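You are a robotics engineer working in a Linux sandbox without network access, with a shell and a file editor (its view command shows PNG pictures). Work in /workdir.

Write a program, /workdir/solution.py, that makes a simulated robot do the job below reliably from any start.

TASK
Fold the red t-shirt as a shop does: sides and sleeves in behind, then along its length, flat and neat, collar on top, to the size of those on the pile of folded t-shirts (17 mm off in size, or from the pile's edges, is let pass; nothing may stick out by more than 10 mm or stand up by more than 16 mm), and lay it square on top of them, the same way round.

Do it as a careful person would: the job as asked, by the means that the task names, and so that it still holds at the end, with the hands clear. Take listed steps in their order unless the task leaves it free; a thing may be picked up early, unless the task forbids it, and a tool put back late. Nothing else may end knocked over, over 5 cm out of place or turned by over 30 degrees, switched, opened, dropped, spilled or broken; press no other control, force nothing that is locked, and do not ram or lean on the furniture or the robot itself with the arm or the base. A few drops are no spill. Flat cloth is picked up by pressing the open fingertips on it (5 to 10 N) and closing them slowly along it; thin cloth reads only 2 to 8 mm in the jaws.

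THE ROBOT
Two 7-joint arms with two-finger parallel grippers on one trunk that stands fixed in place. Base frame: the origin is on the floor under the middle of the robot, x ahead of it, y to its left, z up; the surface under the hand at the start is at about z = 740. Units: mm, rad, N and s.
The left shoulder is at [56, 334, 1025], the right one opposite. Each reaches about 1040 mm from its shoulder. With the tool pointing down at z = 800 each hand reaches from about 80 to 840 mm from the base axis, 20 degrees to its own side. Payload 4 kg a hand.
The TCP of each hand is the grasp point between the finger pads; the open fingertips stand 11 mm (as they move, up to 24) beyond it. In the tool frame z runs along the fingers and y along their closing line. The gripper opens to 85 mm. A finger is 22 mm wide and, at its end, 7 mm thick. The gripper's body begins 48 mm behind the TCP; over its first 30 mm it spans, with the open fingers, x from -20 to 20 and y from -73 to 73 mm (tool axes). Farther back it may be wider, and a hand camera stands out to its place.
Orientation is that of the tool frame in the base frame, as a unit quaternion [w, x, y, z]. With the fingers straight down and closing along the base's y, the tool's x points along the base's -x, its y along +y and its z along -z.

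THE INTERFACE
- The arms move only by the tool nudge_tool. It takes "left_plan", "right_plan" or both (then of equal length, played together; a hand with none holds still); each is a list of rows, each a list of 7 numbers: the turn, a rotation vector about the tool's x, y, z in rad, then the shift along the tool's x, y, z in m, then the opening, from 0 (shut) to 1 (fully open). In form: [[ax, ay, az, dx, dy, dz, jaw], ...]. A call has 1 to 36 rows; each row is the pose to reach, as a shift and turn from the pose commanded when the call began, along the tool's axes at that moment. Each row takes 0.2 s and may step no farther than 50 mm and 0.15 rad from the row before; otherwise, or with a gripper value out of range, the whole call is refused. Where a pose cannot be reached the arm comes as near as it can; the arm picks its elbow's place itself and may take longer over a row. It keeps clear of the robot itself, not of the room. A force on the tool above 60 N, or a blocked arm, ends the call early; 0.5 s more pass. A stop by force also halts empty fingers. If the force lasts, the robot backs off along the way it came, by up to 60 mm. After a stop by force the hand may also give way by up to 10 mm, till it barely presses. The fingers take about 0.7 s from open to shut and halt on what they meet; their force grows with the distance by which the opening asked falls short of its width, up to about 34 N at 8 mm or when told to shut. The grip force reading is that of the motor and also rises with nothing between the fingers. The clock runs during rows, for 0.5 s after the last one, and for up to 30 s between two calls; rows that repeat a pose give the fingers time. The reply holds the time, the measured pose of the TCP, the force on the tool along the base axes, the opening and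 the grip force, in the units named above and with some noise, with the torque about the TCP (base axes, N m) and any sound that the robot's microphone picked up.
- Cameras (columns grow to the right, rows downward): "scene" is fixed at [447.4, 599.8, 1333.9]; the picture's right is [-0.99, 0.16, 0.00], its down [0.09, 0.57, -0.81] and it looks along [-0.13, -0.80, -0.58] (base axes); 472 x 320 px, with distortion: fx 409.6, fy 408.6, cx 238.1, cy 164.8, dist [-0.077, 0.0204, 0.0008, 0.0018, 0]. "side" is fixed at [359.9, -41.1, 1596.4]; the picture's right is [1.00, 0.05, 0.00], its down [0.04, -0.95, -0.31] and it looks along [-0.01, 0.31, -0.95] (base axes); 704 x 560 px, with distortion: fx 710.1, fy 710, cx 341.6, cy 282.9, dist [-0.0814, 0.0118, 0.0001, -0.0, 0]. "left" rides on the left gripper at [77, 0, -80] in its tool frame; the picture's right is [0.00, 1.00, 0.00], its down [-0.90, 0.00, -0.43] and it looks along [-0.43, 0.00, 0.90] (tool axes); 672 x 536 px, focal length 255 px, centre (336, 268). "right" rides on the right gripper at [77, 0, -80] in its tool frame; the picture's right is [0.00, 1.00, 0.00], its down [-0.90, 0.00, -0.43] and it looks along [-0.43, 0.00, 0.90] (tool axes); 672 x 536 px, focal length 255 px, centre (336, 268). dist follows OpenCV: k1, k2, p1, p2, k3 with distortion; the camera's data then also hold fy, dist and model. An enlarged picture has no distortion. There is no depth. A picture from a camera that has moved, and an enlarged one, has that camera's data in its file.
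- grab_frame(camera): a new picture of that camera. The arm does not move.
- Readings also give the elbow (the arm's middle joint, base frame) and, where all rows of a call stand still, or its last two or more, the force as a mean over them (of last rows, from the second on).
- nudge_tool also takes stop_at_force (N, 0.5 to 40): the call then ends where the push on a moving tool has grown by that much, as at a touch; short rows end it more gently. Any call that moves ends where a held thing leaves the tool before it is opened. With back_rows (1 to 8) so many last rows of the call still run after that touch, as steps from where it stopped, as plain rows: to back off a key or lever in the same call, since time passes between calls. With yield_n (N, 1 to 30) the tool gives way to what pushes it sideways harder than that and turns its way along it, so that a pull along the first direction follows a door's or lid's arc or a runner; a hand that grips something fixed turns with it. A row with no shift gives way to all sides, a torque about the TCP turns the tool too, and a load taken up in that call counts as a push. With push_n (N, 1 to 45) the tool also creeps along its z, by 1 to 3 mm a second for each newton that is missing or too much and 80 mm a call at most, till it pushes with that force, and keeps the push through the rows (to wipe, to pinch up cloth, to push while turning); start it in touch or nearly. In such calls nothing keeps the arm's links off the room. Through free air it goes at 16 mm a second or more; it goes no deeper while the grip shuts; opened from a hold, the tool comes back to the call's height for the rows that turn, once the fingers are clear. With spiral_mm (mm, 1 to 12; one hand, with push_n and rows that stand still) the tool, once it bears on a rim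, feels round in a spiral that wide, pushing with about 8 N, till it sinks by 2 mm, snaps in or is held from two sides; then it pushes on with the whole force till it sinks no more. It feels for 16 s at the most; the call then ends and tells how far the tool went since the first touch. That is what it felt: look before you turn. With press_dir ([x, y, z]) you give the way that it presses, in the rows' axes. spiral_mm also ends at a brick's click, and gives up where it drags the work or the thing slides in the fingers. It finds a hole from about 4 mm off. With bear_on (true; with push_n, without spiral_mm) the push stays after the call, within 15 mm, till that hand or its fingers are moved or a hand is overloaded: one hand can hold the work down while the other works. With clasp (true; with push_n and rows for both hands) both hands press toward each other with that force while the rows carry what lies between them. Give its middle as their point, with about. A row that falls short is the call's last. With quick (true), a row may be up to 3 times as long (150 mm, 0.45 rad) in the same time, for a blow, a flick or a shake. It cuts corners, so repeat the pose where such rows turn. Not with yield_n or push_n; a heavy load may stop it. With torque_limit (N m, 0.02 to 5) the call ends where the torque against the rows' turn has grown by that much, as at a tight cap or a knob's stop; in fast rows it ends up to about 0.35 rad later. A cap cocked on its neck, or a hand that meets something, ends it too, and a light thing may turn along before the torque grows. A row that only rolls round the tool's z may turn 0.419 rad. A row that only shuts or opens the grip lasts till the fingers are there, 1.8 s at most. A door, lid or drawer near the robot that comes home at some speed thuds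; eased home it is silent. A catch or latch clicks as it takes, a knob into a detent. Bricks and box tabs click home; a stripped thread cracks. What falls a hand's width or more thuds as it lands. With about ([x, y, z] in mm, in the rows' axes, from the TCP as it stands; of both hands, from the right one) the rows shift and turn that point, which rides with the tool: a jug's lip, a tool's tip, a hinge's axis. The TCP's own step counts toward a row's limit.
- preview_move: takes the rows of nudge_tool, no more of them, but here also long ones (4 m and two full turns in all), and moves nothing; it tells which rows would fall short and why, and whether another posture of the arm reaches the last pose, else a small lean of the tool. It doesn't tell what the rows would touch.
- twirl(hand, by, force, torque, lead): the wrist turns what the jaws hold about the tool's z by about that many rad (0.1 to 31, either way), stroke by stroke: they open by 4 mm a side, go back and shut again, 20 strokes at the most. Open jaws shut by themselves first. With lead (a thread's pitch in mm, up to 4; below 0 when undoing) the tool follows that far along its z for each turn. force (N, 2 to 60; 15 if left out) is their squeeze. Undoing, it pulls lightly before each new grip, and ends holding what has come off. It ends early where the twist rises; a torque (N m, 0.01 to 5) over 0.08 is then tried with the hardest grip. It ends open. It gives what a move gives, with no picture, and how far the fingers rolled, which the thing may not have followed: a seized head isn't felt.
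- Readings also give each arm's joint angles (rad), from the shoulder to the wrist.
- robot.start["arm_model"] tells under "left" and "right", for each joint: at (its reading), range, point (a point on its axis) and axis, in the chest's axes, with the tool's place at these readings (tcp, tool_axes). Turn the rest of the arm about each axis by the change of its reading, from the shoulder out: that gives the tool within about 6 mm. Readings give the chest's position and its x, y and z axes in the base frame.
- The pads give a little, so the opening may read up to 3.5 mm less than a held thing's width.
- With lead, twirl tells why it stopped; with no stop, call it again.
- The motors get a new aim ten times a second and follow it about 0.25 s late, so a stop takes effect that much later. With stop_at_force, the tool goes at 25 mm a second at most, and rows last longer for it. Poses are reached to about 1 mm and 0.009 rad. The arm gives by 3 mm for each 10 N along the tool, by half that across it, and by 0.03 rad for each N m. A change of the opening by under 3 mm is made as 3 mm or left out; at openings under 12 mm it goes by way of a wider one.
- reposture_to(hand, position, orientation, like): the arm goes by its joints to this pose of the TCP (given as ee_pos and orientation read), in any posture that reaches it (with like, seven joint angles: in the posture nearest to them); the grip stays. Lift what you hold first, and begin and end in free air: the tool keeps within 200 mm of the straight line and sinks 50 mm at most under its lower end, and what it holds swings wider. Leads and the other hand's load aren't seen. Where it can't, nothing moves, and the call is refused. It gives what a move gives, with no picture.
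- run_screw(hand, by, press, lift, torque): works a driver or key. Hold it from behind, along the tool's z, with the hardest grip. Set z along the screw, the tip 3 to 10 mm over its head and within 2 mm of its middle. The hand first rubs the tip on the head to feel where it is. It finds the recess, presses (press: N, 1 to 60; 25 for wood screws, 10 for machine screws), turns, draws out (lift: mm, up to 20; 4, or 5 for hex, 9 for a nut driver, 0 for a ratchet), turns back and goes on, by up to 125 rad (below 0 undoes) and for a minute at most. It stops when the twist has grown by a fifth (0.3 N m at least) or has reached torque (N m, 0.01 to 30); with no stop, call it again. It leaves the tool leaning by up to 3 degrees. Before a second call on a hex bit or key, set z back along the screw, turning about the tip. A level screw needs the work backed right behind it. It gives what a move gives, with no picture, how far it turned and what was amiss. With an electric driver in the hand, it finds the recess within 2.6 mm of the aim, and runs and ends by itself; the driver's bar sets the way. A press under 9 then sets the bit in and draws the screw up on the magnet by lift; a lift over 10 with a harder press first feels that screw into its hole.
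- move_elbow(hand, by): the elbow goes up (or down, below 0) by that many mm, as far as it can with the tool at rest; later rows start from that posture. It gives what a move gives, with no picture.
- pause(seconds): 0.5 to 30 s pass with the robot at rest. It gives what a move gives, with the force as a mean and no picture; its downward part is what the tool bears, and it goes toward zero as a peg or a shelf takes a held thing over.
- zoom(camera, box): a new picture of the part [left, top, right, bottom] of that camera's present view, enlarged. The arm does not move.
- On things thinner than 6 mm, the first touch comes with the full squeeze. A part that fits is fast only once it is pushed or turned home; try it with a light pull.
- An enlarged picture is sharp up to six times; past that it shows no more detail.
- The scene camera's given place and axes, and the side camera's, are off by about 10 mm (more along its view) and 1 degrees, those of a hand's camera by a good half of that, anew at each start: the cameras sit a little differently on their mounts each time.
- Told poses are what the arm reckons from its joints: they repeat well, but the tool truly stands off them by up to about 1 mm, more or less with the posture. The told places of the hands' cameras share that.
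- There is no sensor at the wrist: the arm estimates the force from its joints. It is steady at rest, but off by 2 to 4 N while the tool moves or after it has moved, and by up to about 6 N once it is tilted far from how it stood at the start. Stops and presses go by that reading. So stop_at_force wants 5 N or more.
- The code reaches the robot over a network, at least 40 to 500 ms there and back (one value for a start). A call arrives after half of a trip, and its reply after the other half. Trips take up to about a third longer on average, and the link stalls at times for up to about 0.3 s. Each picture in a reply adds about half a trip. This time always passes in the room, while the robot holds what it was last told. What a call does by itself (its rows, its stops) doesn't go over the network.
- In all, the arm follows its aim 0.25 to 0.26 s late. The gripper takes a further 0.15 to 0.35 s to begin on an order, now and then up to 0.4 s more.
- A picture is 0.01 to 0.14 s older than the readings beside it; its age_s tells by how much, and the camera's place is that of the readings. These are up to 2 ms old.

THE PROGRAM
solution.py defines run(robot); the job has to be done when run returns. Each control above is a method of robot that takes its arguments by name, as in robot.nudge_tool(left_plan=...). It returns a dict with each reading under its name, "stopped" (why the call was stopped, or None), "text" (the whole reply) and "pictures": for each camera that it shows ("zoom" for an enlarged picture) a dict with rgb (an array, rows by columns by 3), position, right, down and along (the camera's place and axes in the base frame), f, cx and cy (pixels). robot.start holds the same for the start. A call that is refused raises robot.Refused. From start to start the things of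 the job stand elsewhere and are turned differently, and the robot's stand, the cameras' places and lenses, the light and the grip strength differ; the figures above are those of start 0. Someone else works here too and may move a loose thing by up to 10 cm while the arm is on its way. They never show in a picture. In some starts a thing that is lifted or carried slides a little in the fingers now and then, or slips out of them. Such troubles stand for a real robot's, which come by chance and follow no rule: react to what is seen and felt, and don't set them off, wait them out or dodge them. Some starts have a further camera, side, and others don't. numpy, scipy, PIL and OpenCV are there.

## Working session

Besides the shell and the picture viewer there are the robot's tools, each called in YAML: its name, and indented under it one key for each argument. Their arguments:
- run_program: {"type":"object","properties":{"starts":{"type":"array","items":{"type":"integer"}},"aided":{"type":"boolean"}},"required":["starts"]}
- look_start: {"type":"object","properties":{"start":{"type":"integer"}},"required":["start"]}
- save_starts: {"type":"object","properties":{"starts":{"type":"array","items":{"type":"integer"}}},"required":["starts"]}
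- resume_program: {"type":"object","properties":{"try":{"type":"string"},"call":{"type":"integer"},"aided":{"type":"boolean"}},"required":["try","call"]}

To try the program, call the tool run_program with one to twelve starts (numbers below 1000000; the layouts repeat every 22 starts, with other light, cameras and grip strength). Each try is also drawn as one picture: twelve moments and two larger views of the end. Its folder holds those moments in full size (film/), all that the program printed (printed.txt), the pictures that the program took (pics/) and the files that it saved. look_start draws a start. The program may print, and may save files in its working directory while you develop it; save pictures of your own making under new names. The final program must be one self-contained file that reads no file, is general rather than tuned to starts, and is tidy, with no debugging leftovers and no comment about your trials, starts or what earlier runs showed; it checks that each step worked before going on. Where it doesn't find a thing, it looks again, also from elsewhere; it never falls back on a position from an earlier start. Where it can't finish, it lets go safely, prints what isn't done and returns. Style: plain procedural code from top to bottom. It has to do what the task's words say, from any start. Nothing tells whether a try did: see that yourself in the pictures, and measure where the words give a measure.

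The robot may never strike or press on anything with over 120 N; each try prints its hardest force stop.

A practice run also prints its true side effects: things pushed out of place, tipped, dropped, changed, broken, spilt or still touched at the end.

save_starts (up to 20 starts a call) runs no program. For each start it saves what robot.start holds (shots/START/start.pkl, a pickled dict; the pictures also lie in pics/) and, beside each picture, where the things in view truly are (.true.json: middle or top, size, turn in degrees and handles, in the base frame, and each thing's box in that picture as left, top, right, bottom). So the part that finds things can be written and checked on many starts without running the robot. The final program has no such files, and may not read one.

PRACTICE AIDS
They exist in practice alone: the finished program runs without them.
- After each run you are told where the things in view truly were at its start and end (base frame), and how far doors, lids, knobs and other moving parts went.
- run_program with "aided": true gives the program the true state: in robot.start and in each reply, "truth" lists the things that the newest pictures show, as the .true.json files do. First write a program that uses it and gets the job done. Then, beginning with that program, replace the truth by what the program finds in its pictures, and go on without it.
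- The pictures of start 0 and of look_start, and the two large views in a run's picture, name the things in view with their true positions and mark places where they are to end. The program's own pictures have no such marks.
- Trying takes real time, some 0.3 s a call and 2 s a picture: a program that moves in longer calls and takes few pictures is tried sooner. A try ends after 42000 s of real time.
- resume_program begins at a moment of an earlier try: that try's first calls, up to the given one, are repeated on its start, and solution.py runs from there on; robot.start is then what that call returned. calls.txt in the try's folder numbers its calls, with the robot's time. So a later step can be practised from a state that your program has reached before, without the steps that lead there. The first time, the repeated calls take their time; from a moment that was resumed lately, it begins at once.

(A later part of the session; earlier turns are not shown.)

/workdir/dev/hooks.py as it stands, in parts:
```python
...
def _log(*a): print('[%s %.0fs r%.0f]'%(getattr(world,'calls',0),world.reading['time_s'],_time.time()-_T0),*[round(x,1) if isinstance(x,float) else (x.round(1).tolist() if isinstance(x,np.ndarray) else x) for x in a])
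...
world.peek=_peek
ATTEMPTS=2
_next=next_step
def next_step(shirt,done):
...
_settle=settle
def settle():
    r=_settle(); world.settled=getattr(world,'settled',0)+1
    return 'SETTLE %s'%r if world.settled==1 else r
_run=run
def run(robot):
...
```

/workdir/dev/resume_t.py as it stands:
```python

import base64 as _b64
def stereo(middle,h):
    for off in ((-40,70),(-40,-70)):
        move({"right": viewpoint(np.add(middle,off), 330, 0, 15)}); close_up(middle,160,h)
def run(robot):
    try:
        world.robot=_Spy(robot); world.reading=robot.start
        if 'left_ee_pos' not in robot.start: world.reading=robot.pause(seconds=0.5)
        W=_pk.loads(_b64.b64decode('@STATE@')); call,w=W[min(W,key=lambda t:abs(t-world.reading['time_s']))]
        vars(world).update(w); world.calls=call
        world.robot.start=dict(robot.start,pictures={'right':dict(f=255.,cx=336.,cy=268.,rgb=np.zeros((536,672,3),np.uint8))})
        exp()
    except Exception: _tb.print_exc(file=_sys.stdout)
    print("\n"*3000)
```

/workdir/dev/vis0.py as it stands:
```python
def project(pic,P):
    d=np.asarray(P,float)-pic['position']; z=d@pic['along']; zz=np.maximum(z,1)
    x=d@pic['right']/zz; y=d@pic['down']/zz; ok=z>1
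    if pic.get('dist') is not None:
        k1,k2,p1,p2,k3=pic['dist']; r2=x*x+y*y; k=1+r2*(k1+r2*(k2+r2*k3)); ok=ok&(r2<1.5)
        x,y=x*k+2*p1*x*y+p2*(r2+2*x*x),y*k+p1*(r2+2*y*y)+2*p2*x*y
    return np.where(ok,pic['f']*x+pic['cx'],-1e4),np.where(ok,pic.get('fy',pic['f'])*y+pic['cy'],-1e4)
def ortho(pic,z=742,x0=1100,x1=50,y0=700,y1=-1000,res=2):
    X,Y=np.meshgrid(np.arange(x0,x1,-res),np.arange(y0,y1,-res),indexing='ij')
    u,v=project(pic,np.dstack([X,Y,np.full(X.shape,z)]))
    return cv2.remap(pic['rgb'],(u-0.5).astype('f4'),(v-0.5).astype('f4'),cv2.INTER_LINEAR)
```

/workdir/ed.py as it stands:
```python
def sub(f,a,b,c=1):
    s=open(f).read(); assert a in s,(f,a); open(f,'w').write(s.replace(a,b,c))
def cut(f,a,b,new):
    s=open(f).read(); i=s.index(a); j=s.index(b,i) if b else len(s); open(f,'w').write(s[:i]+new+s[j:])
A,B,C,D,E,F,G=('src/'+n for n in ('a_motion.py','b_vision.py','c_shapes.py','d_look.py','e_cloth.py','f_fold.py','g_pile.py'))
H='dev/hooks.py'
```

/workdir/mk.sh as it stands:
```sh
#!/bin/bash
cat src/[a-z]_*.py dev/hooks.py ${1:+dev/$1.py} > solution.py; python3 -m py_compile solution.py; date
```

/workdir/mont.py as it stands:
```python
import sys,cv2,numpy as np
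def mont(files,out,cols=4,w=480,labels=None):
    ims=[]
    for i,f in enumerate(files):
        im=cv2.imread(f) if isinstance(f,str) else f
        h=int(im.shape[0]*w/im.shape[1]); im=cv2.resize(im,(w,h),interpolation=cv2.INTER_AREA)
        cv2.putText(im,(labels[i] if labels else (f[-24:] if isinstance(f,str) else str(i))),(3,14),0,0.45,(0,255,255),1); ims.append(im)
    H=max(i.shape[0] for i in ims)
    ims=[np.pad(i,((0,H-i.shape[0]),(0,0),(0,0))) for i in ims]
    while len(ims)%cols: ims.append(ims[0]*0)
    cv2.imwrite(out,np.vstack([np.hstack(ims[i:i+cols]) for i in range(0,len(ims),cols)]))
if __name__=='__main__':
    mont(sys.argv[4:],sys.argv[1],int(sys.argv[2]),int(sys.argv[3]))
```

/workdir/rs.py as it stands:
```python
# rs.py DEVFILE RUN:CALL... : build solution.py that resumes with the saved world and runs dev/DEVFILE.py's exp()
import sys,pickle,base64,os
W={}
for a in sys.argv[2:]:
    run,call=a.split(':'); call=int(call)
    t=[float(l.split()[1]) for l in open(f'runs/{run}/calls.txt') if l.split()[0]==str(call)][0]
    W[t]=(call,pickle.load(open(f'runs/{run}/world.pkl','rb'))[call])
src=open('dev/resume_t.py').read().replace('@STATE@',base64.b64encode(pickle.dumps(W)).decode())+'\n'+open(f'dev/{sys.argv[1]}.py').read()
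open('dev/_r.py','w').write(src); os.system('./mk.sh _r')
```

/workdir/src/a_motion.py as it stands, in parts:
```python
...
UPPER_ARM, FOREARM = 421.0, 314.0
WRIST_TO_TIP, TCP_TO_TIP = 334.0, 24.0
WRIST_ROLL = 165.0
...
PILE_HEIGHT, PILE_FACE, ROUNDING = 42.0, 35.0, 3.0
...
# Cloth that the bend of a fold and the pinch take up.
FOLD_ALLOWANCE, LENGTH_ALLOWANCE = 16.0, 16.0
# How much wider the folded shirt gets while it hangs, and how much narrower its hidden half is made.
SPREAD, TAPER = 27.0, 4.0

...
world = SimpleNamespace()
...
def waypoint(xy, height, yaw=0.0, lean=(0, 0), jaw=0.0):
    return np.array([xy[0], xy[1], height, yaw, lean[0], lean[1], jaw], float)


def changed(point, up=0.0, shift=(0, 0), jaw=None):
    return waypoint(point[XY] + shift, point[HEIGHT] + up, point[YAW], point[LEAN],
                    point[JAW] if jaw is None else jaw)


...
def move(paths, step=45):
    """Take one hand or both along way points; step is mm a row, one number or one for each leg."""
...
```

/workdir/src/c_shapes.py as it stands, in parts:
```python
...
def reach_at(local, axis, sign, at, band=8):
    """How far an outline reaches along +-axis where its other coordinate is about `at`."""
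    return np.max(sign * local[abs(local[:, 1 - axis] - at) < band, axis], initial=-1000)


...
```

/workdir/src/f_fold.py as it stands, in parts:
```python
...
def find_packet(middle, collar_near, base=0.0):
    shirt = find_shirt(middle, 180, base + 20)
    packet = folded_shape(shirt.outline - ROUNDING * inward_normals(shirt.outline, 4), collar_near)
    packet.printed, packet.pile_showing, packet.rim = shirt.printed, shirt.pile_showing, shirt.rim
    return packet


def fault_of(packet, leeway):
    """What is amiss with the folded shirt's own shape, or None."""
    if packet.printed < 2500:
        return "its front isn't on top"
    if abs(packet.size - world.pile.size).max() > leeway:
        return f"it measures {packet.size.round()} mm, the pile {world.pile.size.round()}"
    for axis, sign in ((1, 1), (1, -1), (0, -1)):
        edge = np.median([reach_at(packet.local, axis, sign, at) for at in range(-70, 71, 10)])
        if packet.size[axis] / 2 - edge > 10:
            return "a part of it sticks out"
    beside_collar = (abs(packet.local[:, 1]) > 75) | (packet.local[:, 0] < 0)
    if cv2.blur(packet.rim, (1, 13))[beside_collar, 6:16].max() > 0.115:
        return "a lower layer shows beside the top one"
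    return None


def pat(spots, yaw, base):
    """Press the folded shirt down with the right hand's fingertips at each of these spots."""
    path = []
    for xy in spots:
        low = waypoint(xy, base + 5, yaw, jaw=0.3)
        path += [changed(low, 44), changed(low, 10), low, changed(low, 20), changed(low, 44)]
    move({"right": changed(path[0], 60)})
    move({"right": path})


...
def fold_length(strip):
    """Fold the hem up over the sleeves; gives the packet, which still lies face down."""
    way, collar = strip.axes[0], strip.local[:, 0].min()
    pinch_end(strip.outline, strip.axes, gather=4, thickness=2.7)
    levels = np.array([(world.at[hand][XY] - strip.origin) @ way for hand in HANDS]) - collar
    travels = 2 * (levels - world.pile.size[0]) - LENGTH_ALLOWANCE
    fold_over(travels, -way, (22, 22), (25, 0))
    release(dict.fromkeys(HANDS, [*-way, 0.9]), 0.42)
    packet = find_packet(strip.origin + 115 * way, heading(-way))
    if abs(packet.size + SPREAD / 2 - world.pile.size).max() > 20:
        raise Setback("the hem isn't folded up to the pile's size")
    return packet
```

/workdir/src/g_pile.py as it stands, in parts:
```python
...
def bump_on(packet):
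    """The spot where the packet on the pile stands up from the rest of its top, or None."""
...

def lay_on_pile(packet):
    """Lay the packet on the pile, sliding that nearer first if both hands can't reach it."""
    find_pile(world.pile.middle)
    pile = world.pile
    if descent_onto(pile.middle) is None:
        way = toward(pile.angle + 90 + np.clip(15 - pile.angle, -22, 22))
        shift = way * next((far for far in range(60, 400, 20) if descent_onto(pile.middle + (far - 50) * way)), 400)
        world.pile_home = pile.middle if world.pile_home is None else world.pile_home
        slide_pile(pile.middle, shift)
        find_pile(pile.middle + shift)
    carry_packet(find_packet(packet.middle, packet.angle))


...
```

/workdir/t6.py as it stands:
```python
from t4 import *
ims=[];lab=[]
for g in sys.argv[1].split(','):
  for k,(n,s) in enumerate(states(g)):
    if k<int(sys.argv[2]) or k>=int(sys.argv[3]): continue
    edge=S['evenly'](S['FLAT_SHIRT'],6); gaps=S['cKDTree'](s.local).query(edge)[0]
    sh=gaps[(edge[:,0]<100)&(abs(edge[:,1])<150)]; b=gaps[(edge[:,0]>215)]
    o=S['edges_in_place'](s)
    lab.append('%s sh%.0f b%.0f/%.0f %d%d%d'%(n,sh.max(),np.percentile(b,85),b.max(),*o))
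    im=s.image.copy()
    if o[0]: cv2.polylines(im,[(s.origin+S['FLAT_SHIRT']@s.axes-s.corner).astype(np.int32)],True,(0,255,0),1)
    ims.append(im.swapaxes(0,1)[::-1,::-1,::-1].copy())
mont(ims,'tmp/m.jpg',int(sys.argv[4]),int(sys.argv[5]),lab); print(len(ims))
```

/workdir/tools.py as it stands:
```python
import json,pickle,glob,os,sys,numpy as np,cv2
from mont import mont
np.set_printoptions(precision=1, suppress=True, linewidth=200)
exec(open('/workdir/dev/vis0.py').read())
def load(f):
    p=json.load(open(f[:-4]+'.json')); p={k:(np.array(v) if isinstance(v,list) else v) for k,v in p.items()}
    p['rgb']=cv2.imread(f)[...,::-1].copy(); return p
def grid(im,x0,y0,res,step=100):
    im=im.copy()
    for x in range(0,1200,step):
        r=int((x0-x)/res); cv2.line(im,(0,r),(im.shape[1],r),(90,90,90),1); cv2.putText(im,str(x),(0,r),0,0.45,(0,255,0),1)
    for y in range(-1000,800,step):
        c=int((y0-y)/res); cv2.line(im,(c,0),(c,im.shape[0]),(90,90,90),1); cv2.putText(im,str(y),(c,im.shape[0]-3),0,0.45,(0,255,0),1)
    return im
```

View /workdir/tmp/m.jpg

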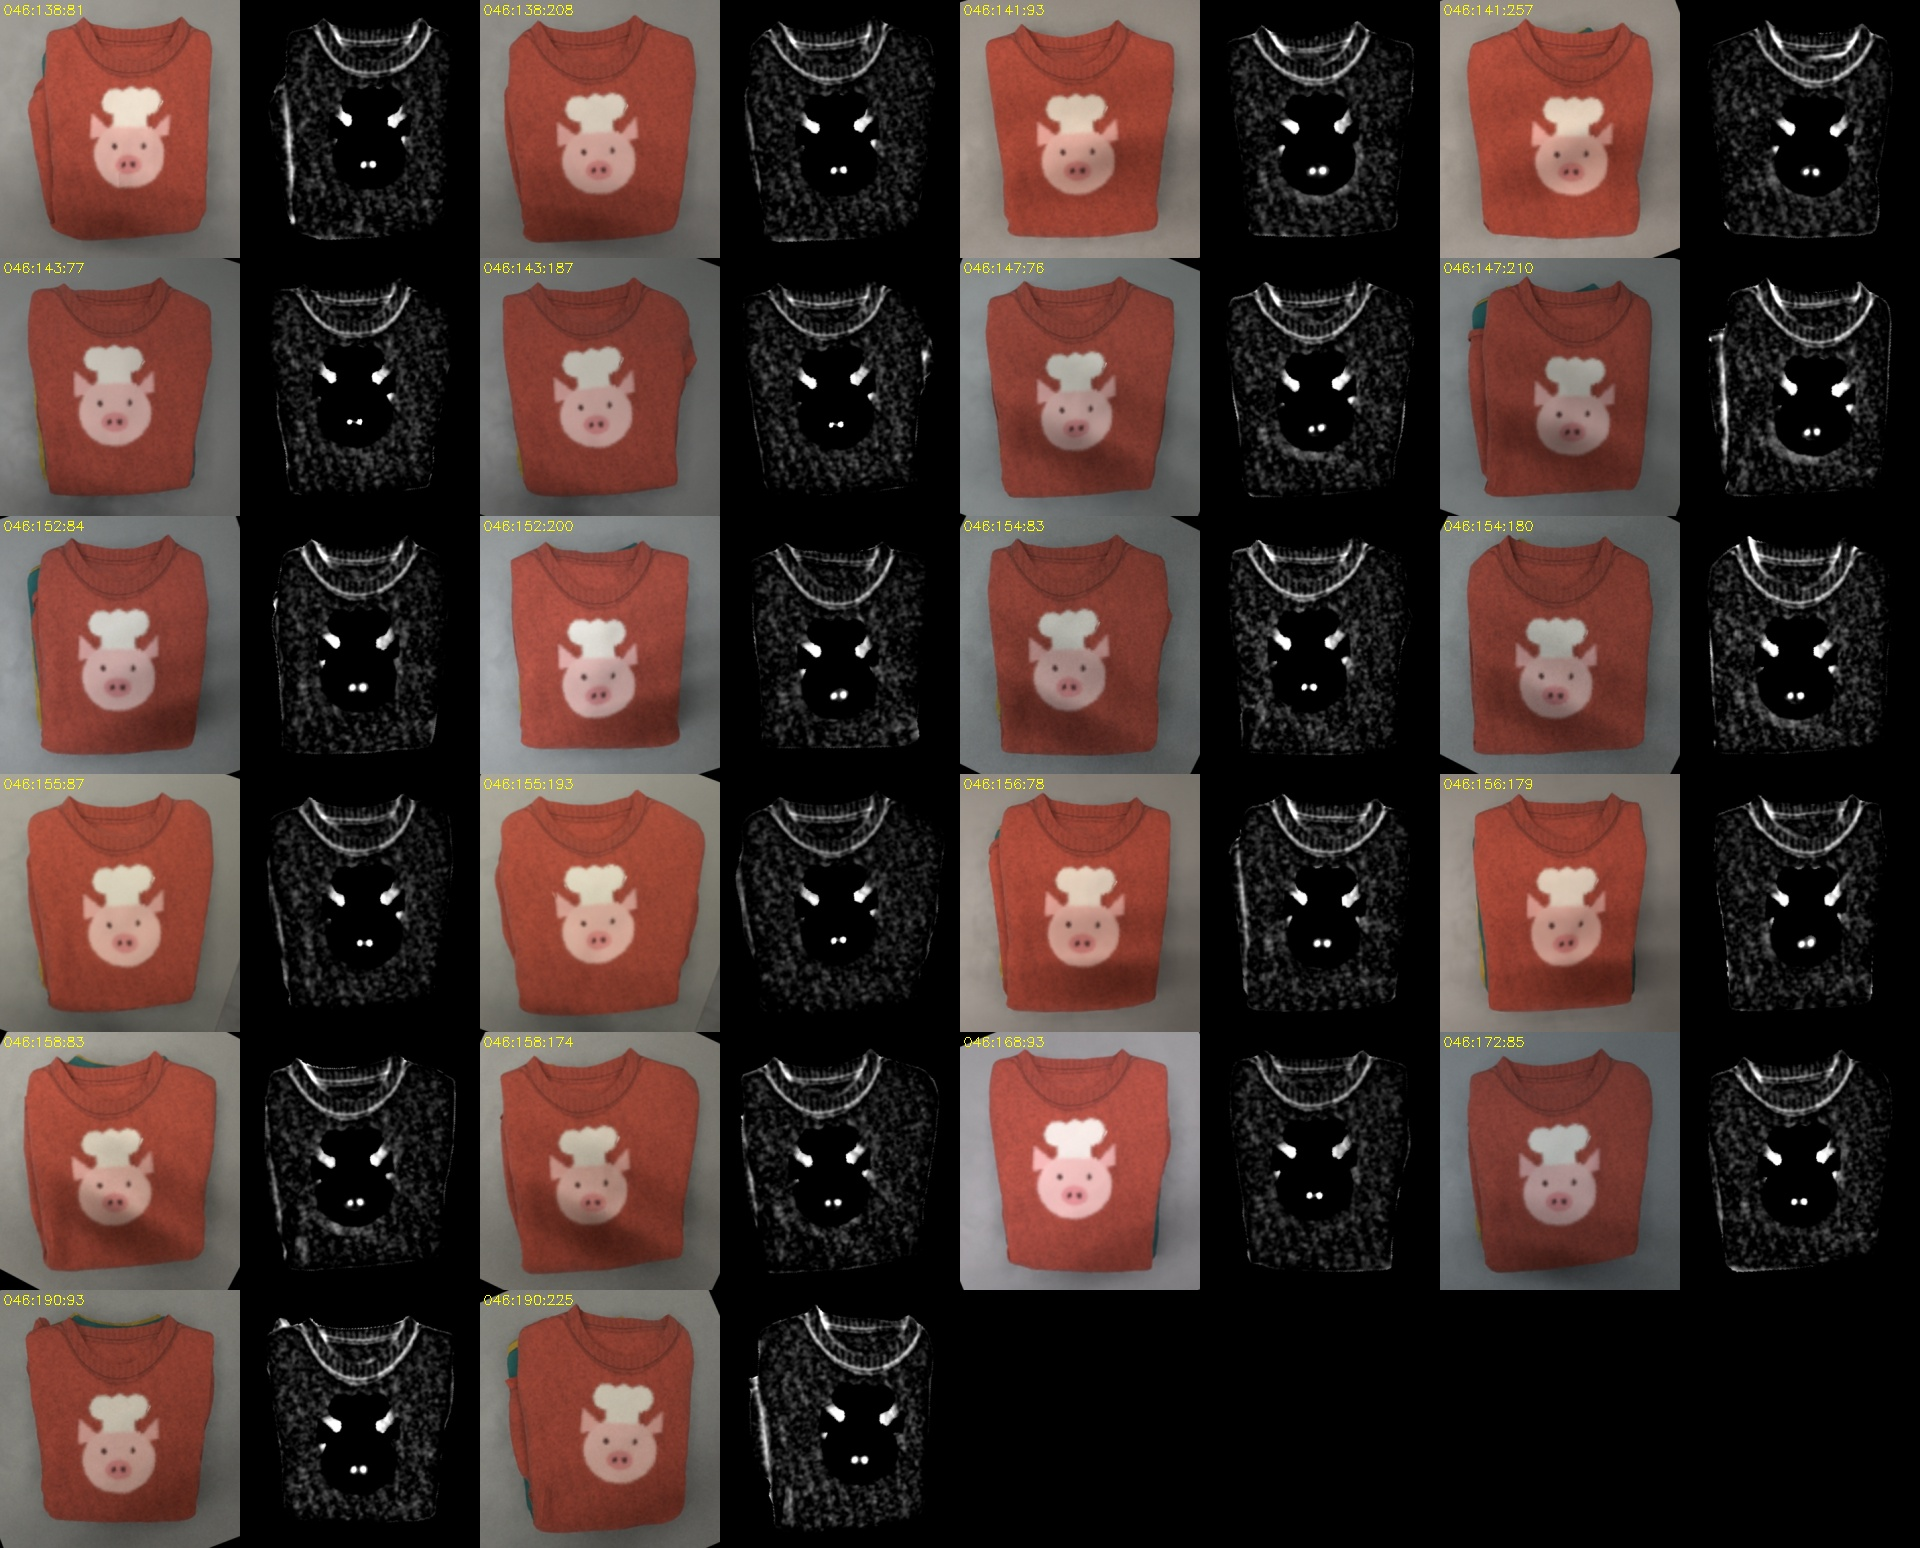

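```bash
cd /workdir && cp -r src tmp/src_046 && cat > dev/x1.py <<'EOF'
def tuck(sign,levels,to,lean,h):
    P=world.pile; inward=-sign*P.axes[1]; path=[]
    for lv in levels:
        p=waypoint(P.middle+np.array([lv,sign*(to+7)])@P.axes,PILE_HEIGHT+h,P.angle,lean*inward,0)
        path+=[changed(p,shift=-38*inward),p,p,changed(p,shift=-38*inward)]
    move({'right':changed(path[0],80)}); move({'right':path},20); move({'right':changed(path[-1],80)})
def prof():
    P=world.pile; k=find_packet(P.middle,P.angle,PILE_HEIGHT); l=(k.outline-P.middle)@P.axes.T
    _log('prof',[[int(reach_at(l,1,s,a)) for a in range(-90,91,30)] for s in(1,-1)]); return k
def exp():
    prof()
    tuck(-1,(80,52,24,-4),82,0,3); tuck(1,(80,52,24),72,35,5); k=prof()
    grid = [[ahead, out * (-1) ** row] for row, ahead in enumerate((0, 40, 75)) for out in (-60, 0, 60)]
    pat(k.middle+grid@k.axes,k.angle,PILE_HEIGHT); prof()
EOF
python3 rs.py x1 043_start107:92
```

```text
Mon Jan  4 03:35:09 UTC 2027
```

resume_program:
  try: "043_start107"
  call: 92
  aided: true

```text
start 107: the program ran to its end; ended at 385 s after 15 calls; force stops 0; side effects: none; picture: runs/047_start107/film.png
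truly, at the start (base frame, mm): red t-shirt middle [548.0, -81.0, 762.0], its own corners (two of the hem, then the upper outer ends) [[498.0, -94.0, 745.0], [516.0, -83.0, 742.0], [593.0, -132.0, 741.0], [454.0, -14.0, 741.0]], the middle of its top edge [590.0, -30.0, 742.0], 23% lying open; folded teal t-shirt middle [566.0, -488.0, 771.0], turned -83.0 degrees; folded yellow t-shirt middle [578.0, -478.0, 750.0], turned -85.0 degrees
truly, at the end (base frame, mm): red t-shirt middle [553.0, -494.0, 794.0], its own corners (two of the hem, then the upper outer ends) [[637.0, -448.0, 786.0], [642.0, -555.0, 783.0], [566.0, -526.0, 796.0], [588.0, -451.0, 792.0]], the middle of its top edge [667.0, -484.0, 783.0], 28% lying open; folded teal t-shirt middle [566.0, -488.0, 771.0], turned -83.0 degrees; folded yellow t-shirt middle [578.0, -478.0, 750.0], turned -85.0 degrees
```

```bash
cd /workdir; grep -v '^$' runs/047_start107/printed.txt | cut -c1-220; python3 -c "
from tools import *
mont(sorted(glob.glob('runs/047_start107/pics/*zoom.png'),key=lambda s:int(s.split('/')[-1].split('_')[0]))[-3:],'tmp/m.jpg',3,500)"
```

```text
[94 337s r1285]   truth [[634, -448, 786], [645, -570, 783], [566, -528, 798], [587, -451, 792]] [664.0, -487.0, 783.0] open 0.3 top 813.0 corners [[445, -420], [472, -591], [663, -584], [642, -392]]
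[94 337s r1285]   find_packet [560.3, -494.9] 5.9 [229.8, 197.6] w [172, 189, 193] vs true pile [-120.9, -106.2] [108.7, 91.8] -1.1
[94 337s r1285] prof [[82, 84, 86, 87, 91, 89, 85], [88, 93, 98, 102, 106, 107, 104]]
[102 364s r1358]   truth [[635, -448, 786], [643, -549, 784], [566, -526, 799], [587, -451, 792]] [663.0, -486.0, 783.0] open 0.3 top 820.0 corners [[444, -420], [473, -591], [665, -568], [642, -393]]
[102 364s r1358]   find_packet [561.2, -492.7] 8.6 [230.4, 181.7] w [173, 178, 179] vs true pile [-120.8, -94.3] [108.7, 88.1] 1.6
[102 364s r1358] prof [[82, 84, 86, 86, 86, 86, 83], [89, 92, 93, 92, 92, 93, 94]]
[107 384s r1451]   truth [[637, -448, 786], [642, -555, 783], [566, -526, 796], [588, -451, 792]] [667.0, -484.0, 783.0] open 0.3 top 814.0 corners [[445, -420], [474, -591], [666, -574], [645, -389]]
[107 384s r1451]   find_packet [563.6, -492.5] 7.6 [232.6, 192.4] w [174, 188, 188] vs true pile [-119.3, -100.2] [112.9, 92.4] 0.6
[107 384s r1451] prof [[83, 85, 87, 89, 91, 89, 87], [89, 92, 97, 99, 99, 99, 99]]
```

View /workdir/tmp/m.jpg

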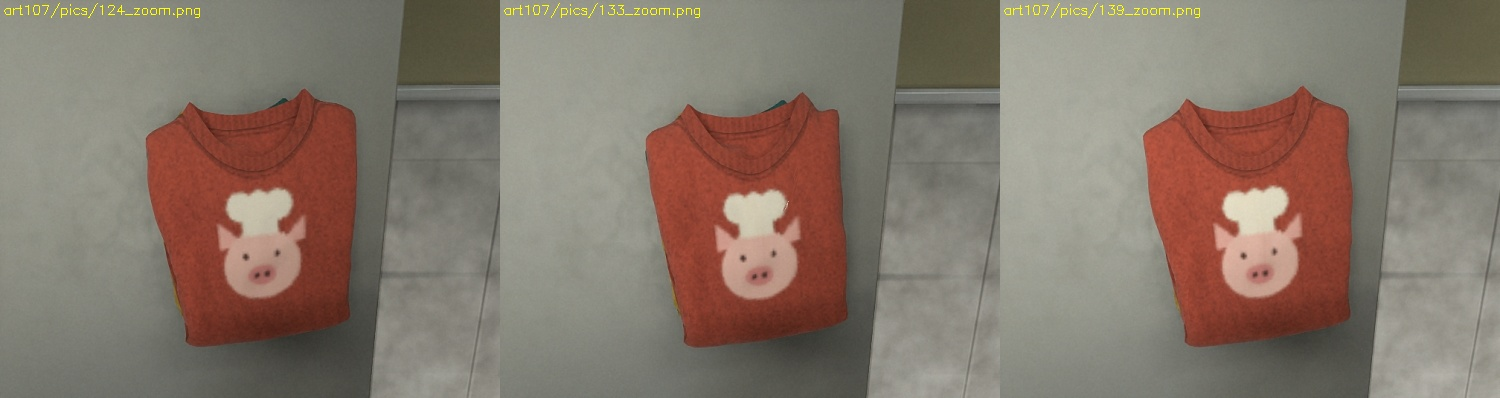

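```bash
cd /workdir && cat > dev/x1.py <<'EOF'
def tuck(axis,sign,levels,to,lean,h):
    P=world.pile; inward=-sign*P.axes[axis]; path=[]
    for lv in levels:
        p=waypoint(P.middle+lv*P.axes[1-axis]-(to+7)*inward,PILE_HEIGHT+h,P.angle+90*(1-axis),lean*inward,0)
        path+=[changed(p,shift=-45*inward),p,p,changed(p,shift=-45*inward)]
    move({'right':changed(path[0],80)}); move({'right':path},23); move({'right':changed(path[-1],80)})
def prof():
    P=world.pile; k=find_packet(P.middle,P.angle,PILE_HEIGHT); l=(k.outline-P.middle)@P.axes.T
    _log('prof',[[int(reach_at(l,1,s,a)) for a in range(-90,91,30)] for s in(1,-1)],[int(reach_at(l,0,-1,a)) for a in range(-70,71,35)]); return k
def exp():
    tuck(1,-1,(80,50,20,-10,-40),70,0,3); tuck(0,-1,(-60,-30,0,30,60),100,0,3); k=prof()
    grid = [[ahead, out * (-1) ** row] for row, ahead in enumerate((0, 40, 75,-45,-90)) for out in (-62, 0, 62)]
    pat(k.middle+grid@k.axes,k.angle,PILE_HEIGHT); bump_on(prof())
EOF
python3 rs.py x1 043_start107:92
```

```text
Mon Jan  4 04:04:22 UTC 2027
```

resume_program:
  try: "043_start107"
  call: 92
  aided: true

```text
start 107: the program ran to its end; ended at 404 s after 20 calls; force stops 0; side effects: none; picture: runs/048_start107/film.png
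truly, at the start (base frame, mm): red t-shirt middle [548.0, -81.0, 762.0], its own corners (two of the hem, then the upper outer ends) [[498.0, -94.0, 745.0], [516.0, -83.0, 742.0], [593.0, -132.0, 741.0], [454.0, -14.0, 741.0]], the middle of its top edge [590.0, -30.0, 742.0], 23% lying open; folded teal t-shirt middle [566.0, -488.0, 771.0], turned -83.0 degrees; folded yellow t-shirt middle [578.0, -478.0, 750.0], turned -85.0 degrees
truly, at the end (base frame, mm): red t-shirt middle [553.0, -491.0, 794.0], its own corners (two of the hem, then the upper outer ends) [[636.0, -446.0, 787.0], [644.0, -541.0, 783.0], [566.0, -523.0, 796.0], [587.0, -449.0, 792.0]], the middle of its top edge [665.0, -482.0, 783.0], 27% lying open; folded teal t-shirt middle [566.0, -488.0, 771.0], turned -83.0 degrees; folded yellow t-shirt middle [578.0, -478.0, 750.0], turned -85.0 degrees
```

```bash
cd /workdir; d=$(ls -d runs/*start107 | tail -1); echo $d; grep -v '^$' $d/printed.txt | cut -c1-200
```

```text
runs/048_start107
[102 369s r125]   truth [[634, -448, 786], [641, -536, 784], [566, -523, 800], [587, -450, 792]] [663.0, -487.0, 783.0] open 0.2 top 825.0 corners [[450, -419], [477, -592], [675, -547], [642, -391]]
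[102 369s r125]   find_packet [564.9, -487.0] 10.9 [224.0, 177.4] w [174, 171, 165] vs true pile [-112.8, -94.1] [109.8, 92.1] 3.9
[102 369s r125] prof [[84, 85, 87, 88, 91, 89, 84], [91, 88, 81, 83, 84, 82, 78]] [108, 108, 110, 109, 108]
[108 396s r267]   truth [[636, -446, 787], [644, -541, 783], [566, -523, 796], [587, -449, 792]] [665.0, -482.0, 783.0] open 0.3 top 814.0 corners [[443, -421], [475, -592], [672, -558], [642, -386]]
[108 396s r267]   find_packet [563.6, -488.1] 10.8 [232.9, 185.8] w [176, 182, 179] vs true pile [-119.4, -93.7] [111.3, 95.9] 3.8
[108 396s r267] prof [[85, 86, 88, 91, 94, 93, 89], [90, 90, 91, 91, 90, 89, 88]] [110, 113, 117, 116, 114]
[110 399s r269]   truth [[636, -446, 787], [644, -541, 783], [566, -523, 796], [587, -449, 792]] [665.0, -482.0, 783.0] open 0.3 top 814.0 corners [[443, -421], [475, -592], [672, -558], [642, -386]]
[112 403s r271]   truth [[636, -446, 787], [644, -541, 783], [566, -523, 796], [587, -449, 792]] [665.0, -482.0, 783.0] open 0.3 top 814.0 corners [[443, -421], [475, -592], [672, -558], [642, -386]]
[112 403s r272] relief 20978 20.0 30
```

```bash
cd /workdir && cat > tmp/e.py <<'EOF'
from ed import *
cut(F,'def fault_of','def pat(','')
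cut(G,'def settle():','def lay_on_pile','''def tuck(sign, inset):
    """Push one side of the packet on the pile in under itself, to `inset` within the pile's edge."""
    pile, path = world.pile, []
    outward = sign * pile.axes[1]
    for ahead in (-40, -10, 20, 50, 80):
        xy = pile.middle + ahead * pile.axes[0] + (pile.size[1] / 2 - inset + FINGER) * outward
        inside = waypoint(xy, PILE_HEIGHT + 3, pile.angle)
        outside = changed(inside, shift=50 * outward)
        path += [outside, inside, inside, outside]
    move({"right": changed(path[0], 80)})
    move({"right": path + [changed(path[-1], 70)]}, 26)


def fault_of(packet):
    """What is amiss with the packet on the pile as seen from above, or None."""
    pile = world.pile
    if packet.printed < 2500:
        return "its front isn't on top"
    if abs(packet.size - pile.size).max() > 14:
        return f"it measures {packet.size.round()} mm, the pile {pile.size.round()}"
    edges = (packet.outline - pile.middle) @ pile.axes.T
    if abs(np.array([-edges.min(0), edges.max(0)]) - pile.size / 2).max() > 14 or packet.pile_showing:
        return "it doesn't lie square on the pile"
    for axis, sign in ((1, 1), (1, -1), (0, -1)):
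        edge = np.median([reach_at(packet.local, axis, sign, at) for at in range(-70, 71, 10)])
        if packet.size[axis] / 2 - edge > 9:
            return "a part of it sticks out"
    beside_collar = (abs(packet.local[:, 1]) > 75) | (packet.local[:, 0] < 0)
    if cv2.blur(packet.rim, (1, 13))[beside_collar, 6:16].max() > 0.115:
        return "a lower layer shows beside the top one"
    return None


def settle():
    """Tuck the packet's sides in and pat it flat; gives what is still amiss with it, or None."""
    pile = world.pile
    packet = find_packet(pile.middle, pile.angle, PILE_HEIGHT)
    if abs(packet.size - pile.size).max() > 48 or np.linalg.norm(packet.middle - pile.middle) > 30:
        return "it came apart on the way to the pile"
    grid = [[ahead, out * (-1) ** row] for row, ahead in enumerate((0, 40, 75, -45, -90)) for out in (-62, 0, 62)]
    for inset in (20, 24):
        tuck(1, inset)
        tuck(-1, inset)
        pat(pile.middle + grid @ pile.axes, pile.angle, PILE_HEIGHT)
        packet = find_packet(pile.middle, pile.angle, PILE_HEIGHT)
        if fault_of(packet) is None:
            break
    for _ in range(3):
        bump = bump_on(packet)
        if bump is None:
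            return fault_of(packet)
        pat(bump + np.outer((0, -22, 22), pile.axes[0]), pile.angle, PILE_HEIGHT)
        packet = find_packet(pile.middle, pile.angle, PILE_HEIGHT)
    return "a part of it stands up"


''')
sub(A,'WRIST_TO_TIP, TCP_TO_TIP = 334.0, 24.0','WRIST_TO_TIP, TCP_TO_TIP, FINGER = 334.0, 24.0, 7.0')
sub(A,'= 27.0, 4.0','= 15.0, 4.0')
sub(A,'LENGTH_ALLOWANCE = 16.0, 16.0','LENGTH_ALLOWANCE = 16.0, 12.0')
sub(F,'packet.size + SPREAD / 2 - world.pile.size','packet.size + (LENGTH_ALLOWANCE, SPREAD / 2) - world.pile.size')
cut(H,'ATTEMPTS=2\n','_run=run','''ATTEMPTS=1
_next=next_step
def next_step(shirt,done):
    r=_next(shirt,done)
    if r and len(done)>6: raise RuntimeError('dev cut')
    return r
''')
EOF
python3 tmp/e.py; python3 dry.py 14 8 11 2>&1 | cut -c1-300; ./mk.sh; python3 t6.py 046_start172,046_start168,046_start138 4 20 8 240
```

```text
8 [530 105] [[(18, 9), (18, 6), (12, 6), (3, 6), (3, 6)], None] {'look_down': (127, 14, 39, [619, 366, 923], [386, 303, 933])} {'look_down': 165, 'turn_over': 148, 'carry_packet': 165}
11 [585 105] [[(21, 51), (24, 48), (24, 36), (21, 30), (24, 27)], None] {} {'look_down': 165, 'turn_over': 143, 'carry_packet': 165}
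14 [ 530. -154.] [('slide', array([ 15., 280.])), [(57, 30), (57, 24), (42, 6), (21, 6), (18, 6)], None, ('slide', array([ -15., -280.]))] {} {'look_down': 165, 'turn_over': 151, 'carry_packet': 159}
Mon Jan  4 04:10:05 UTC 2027
29
```

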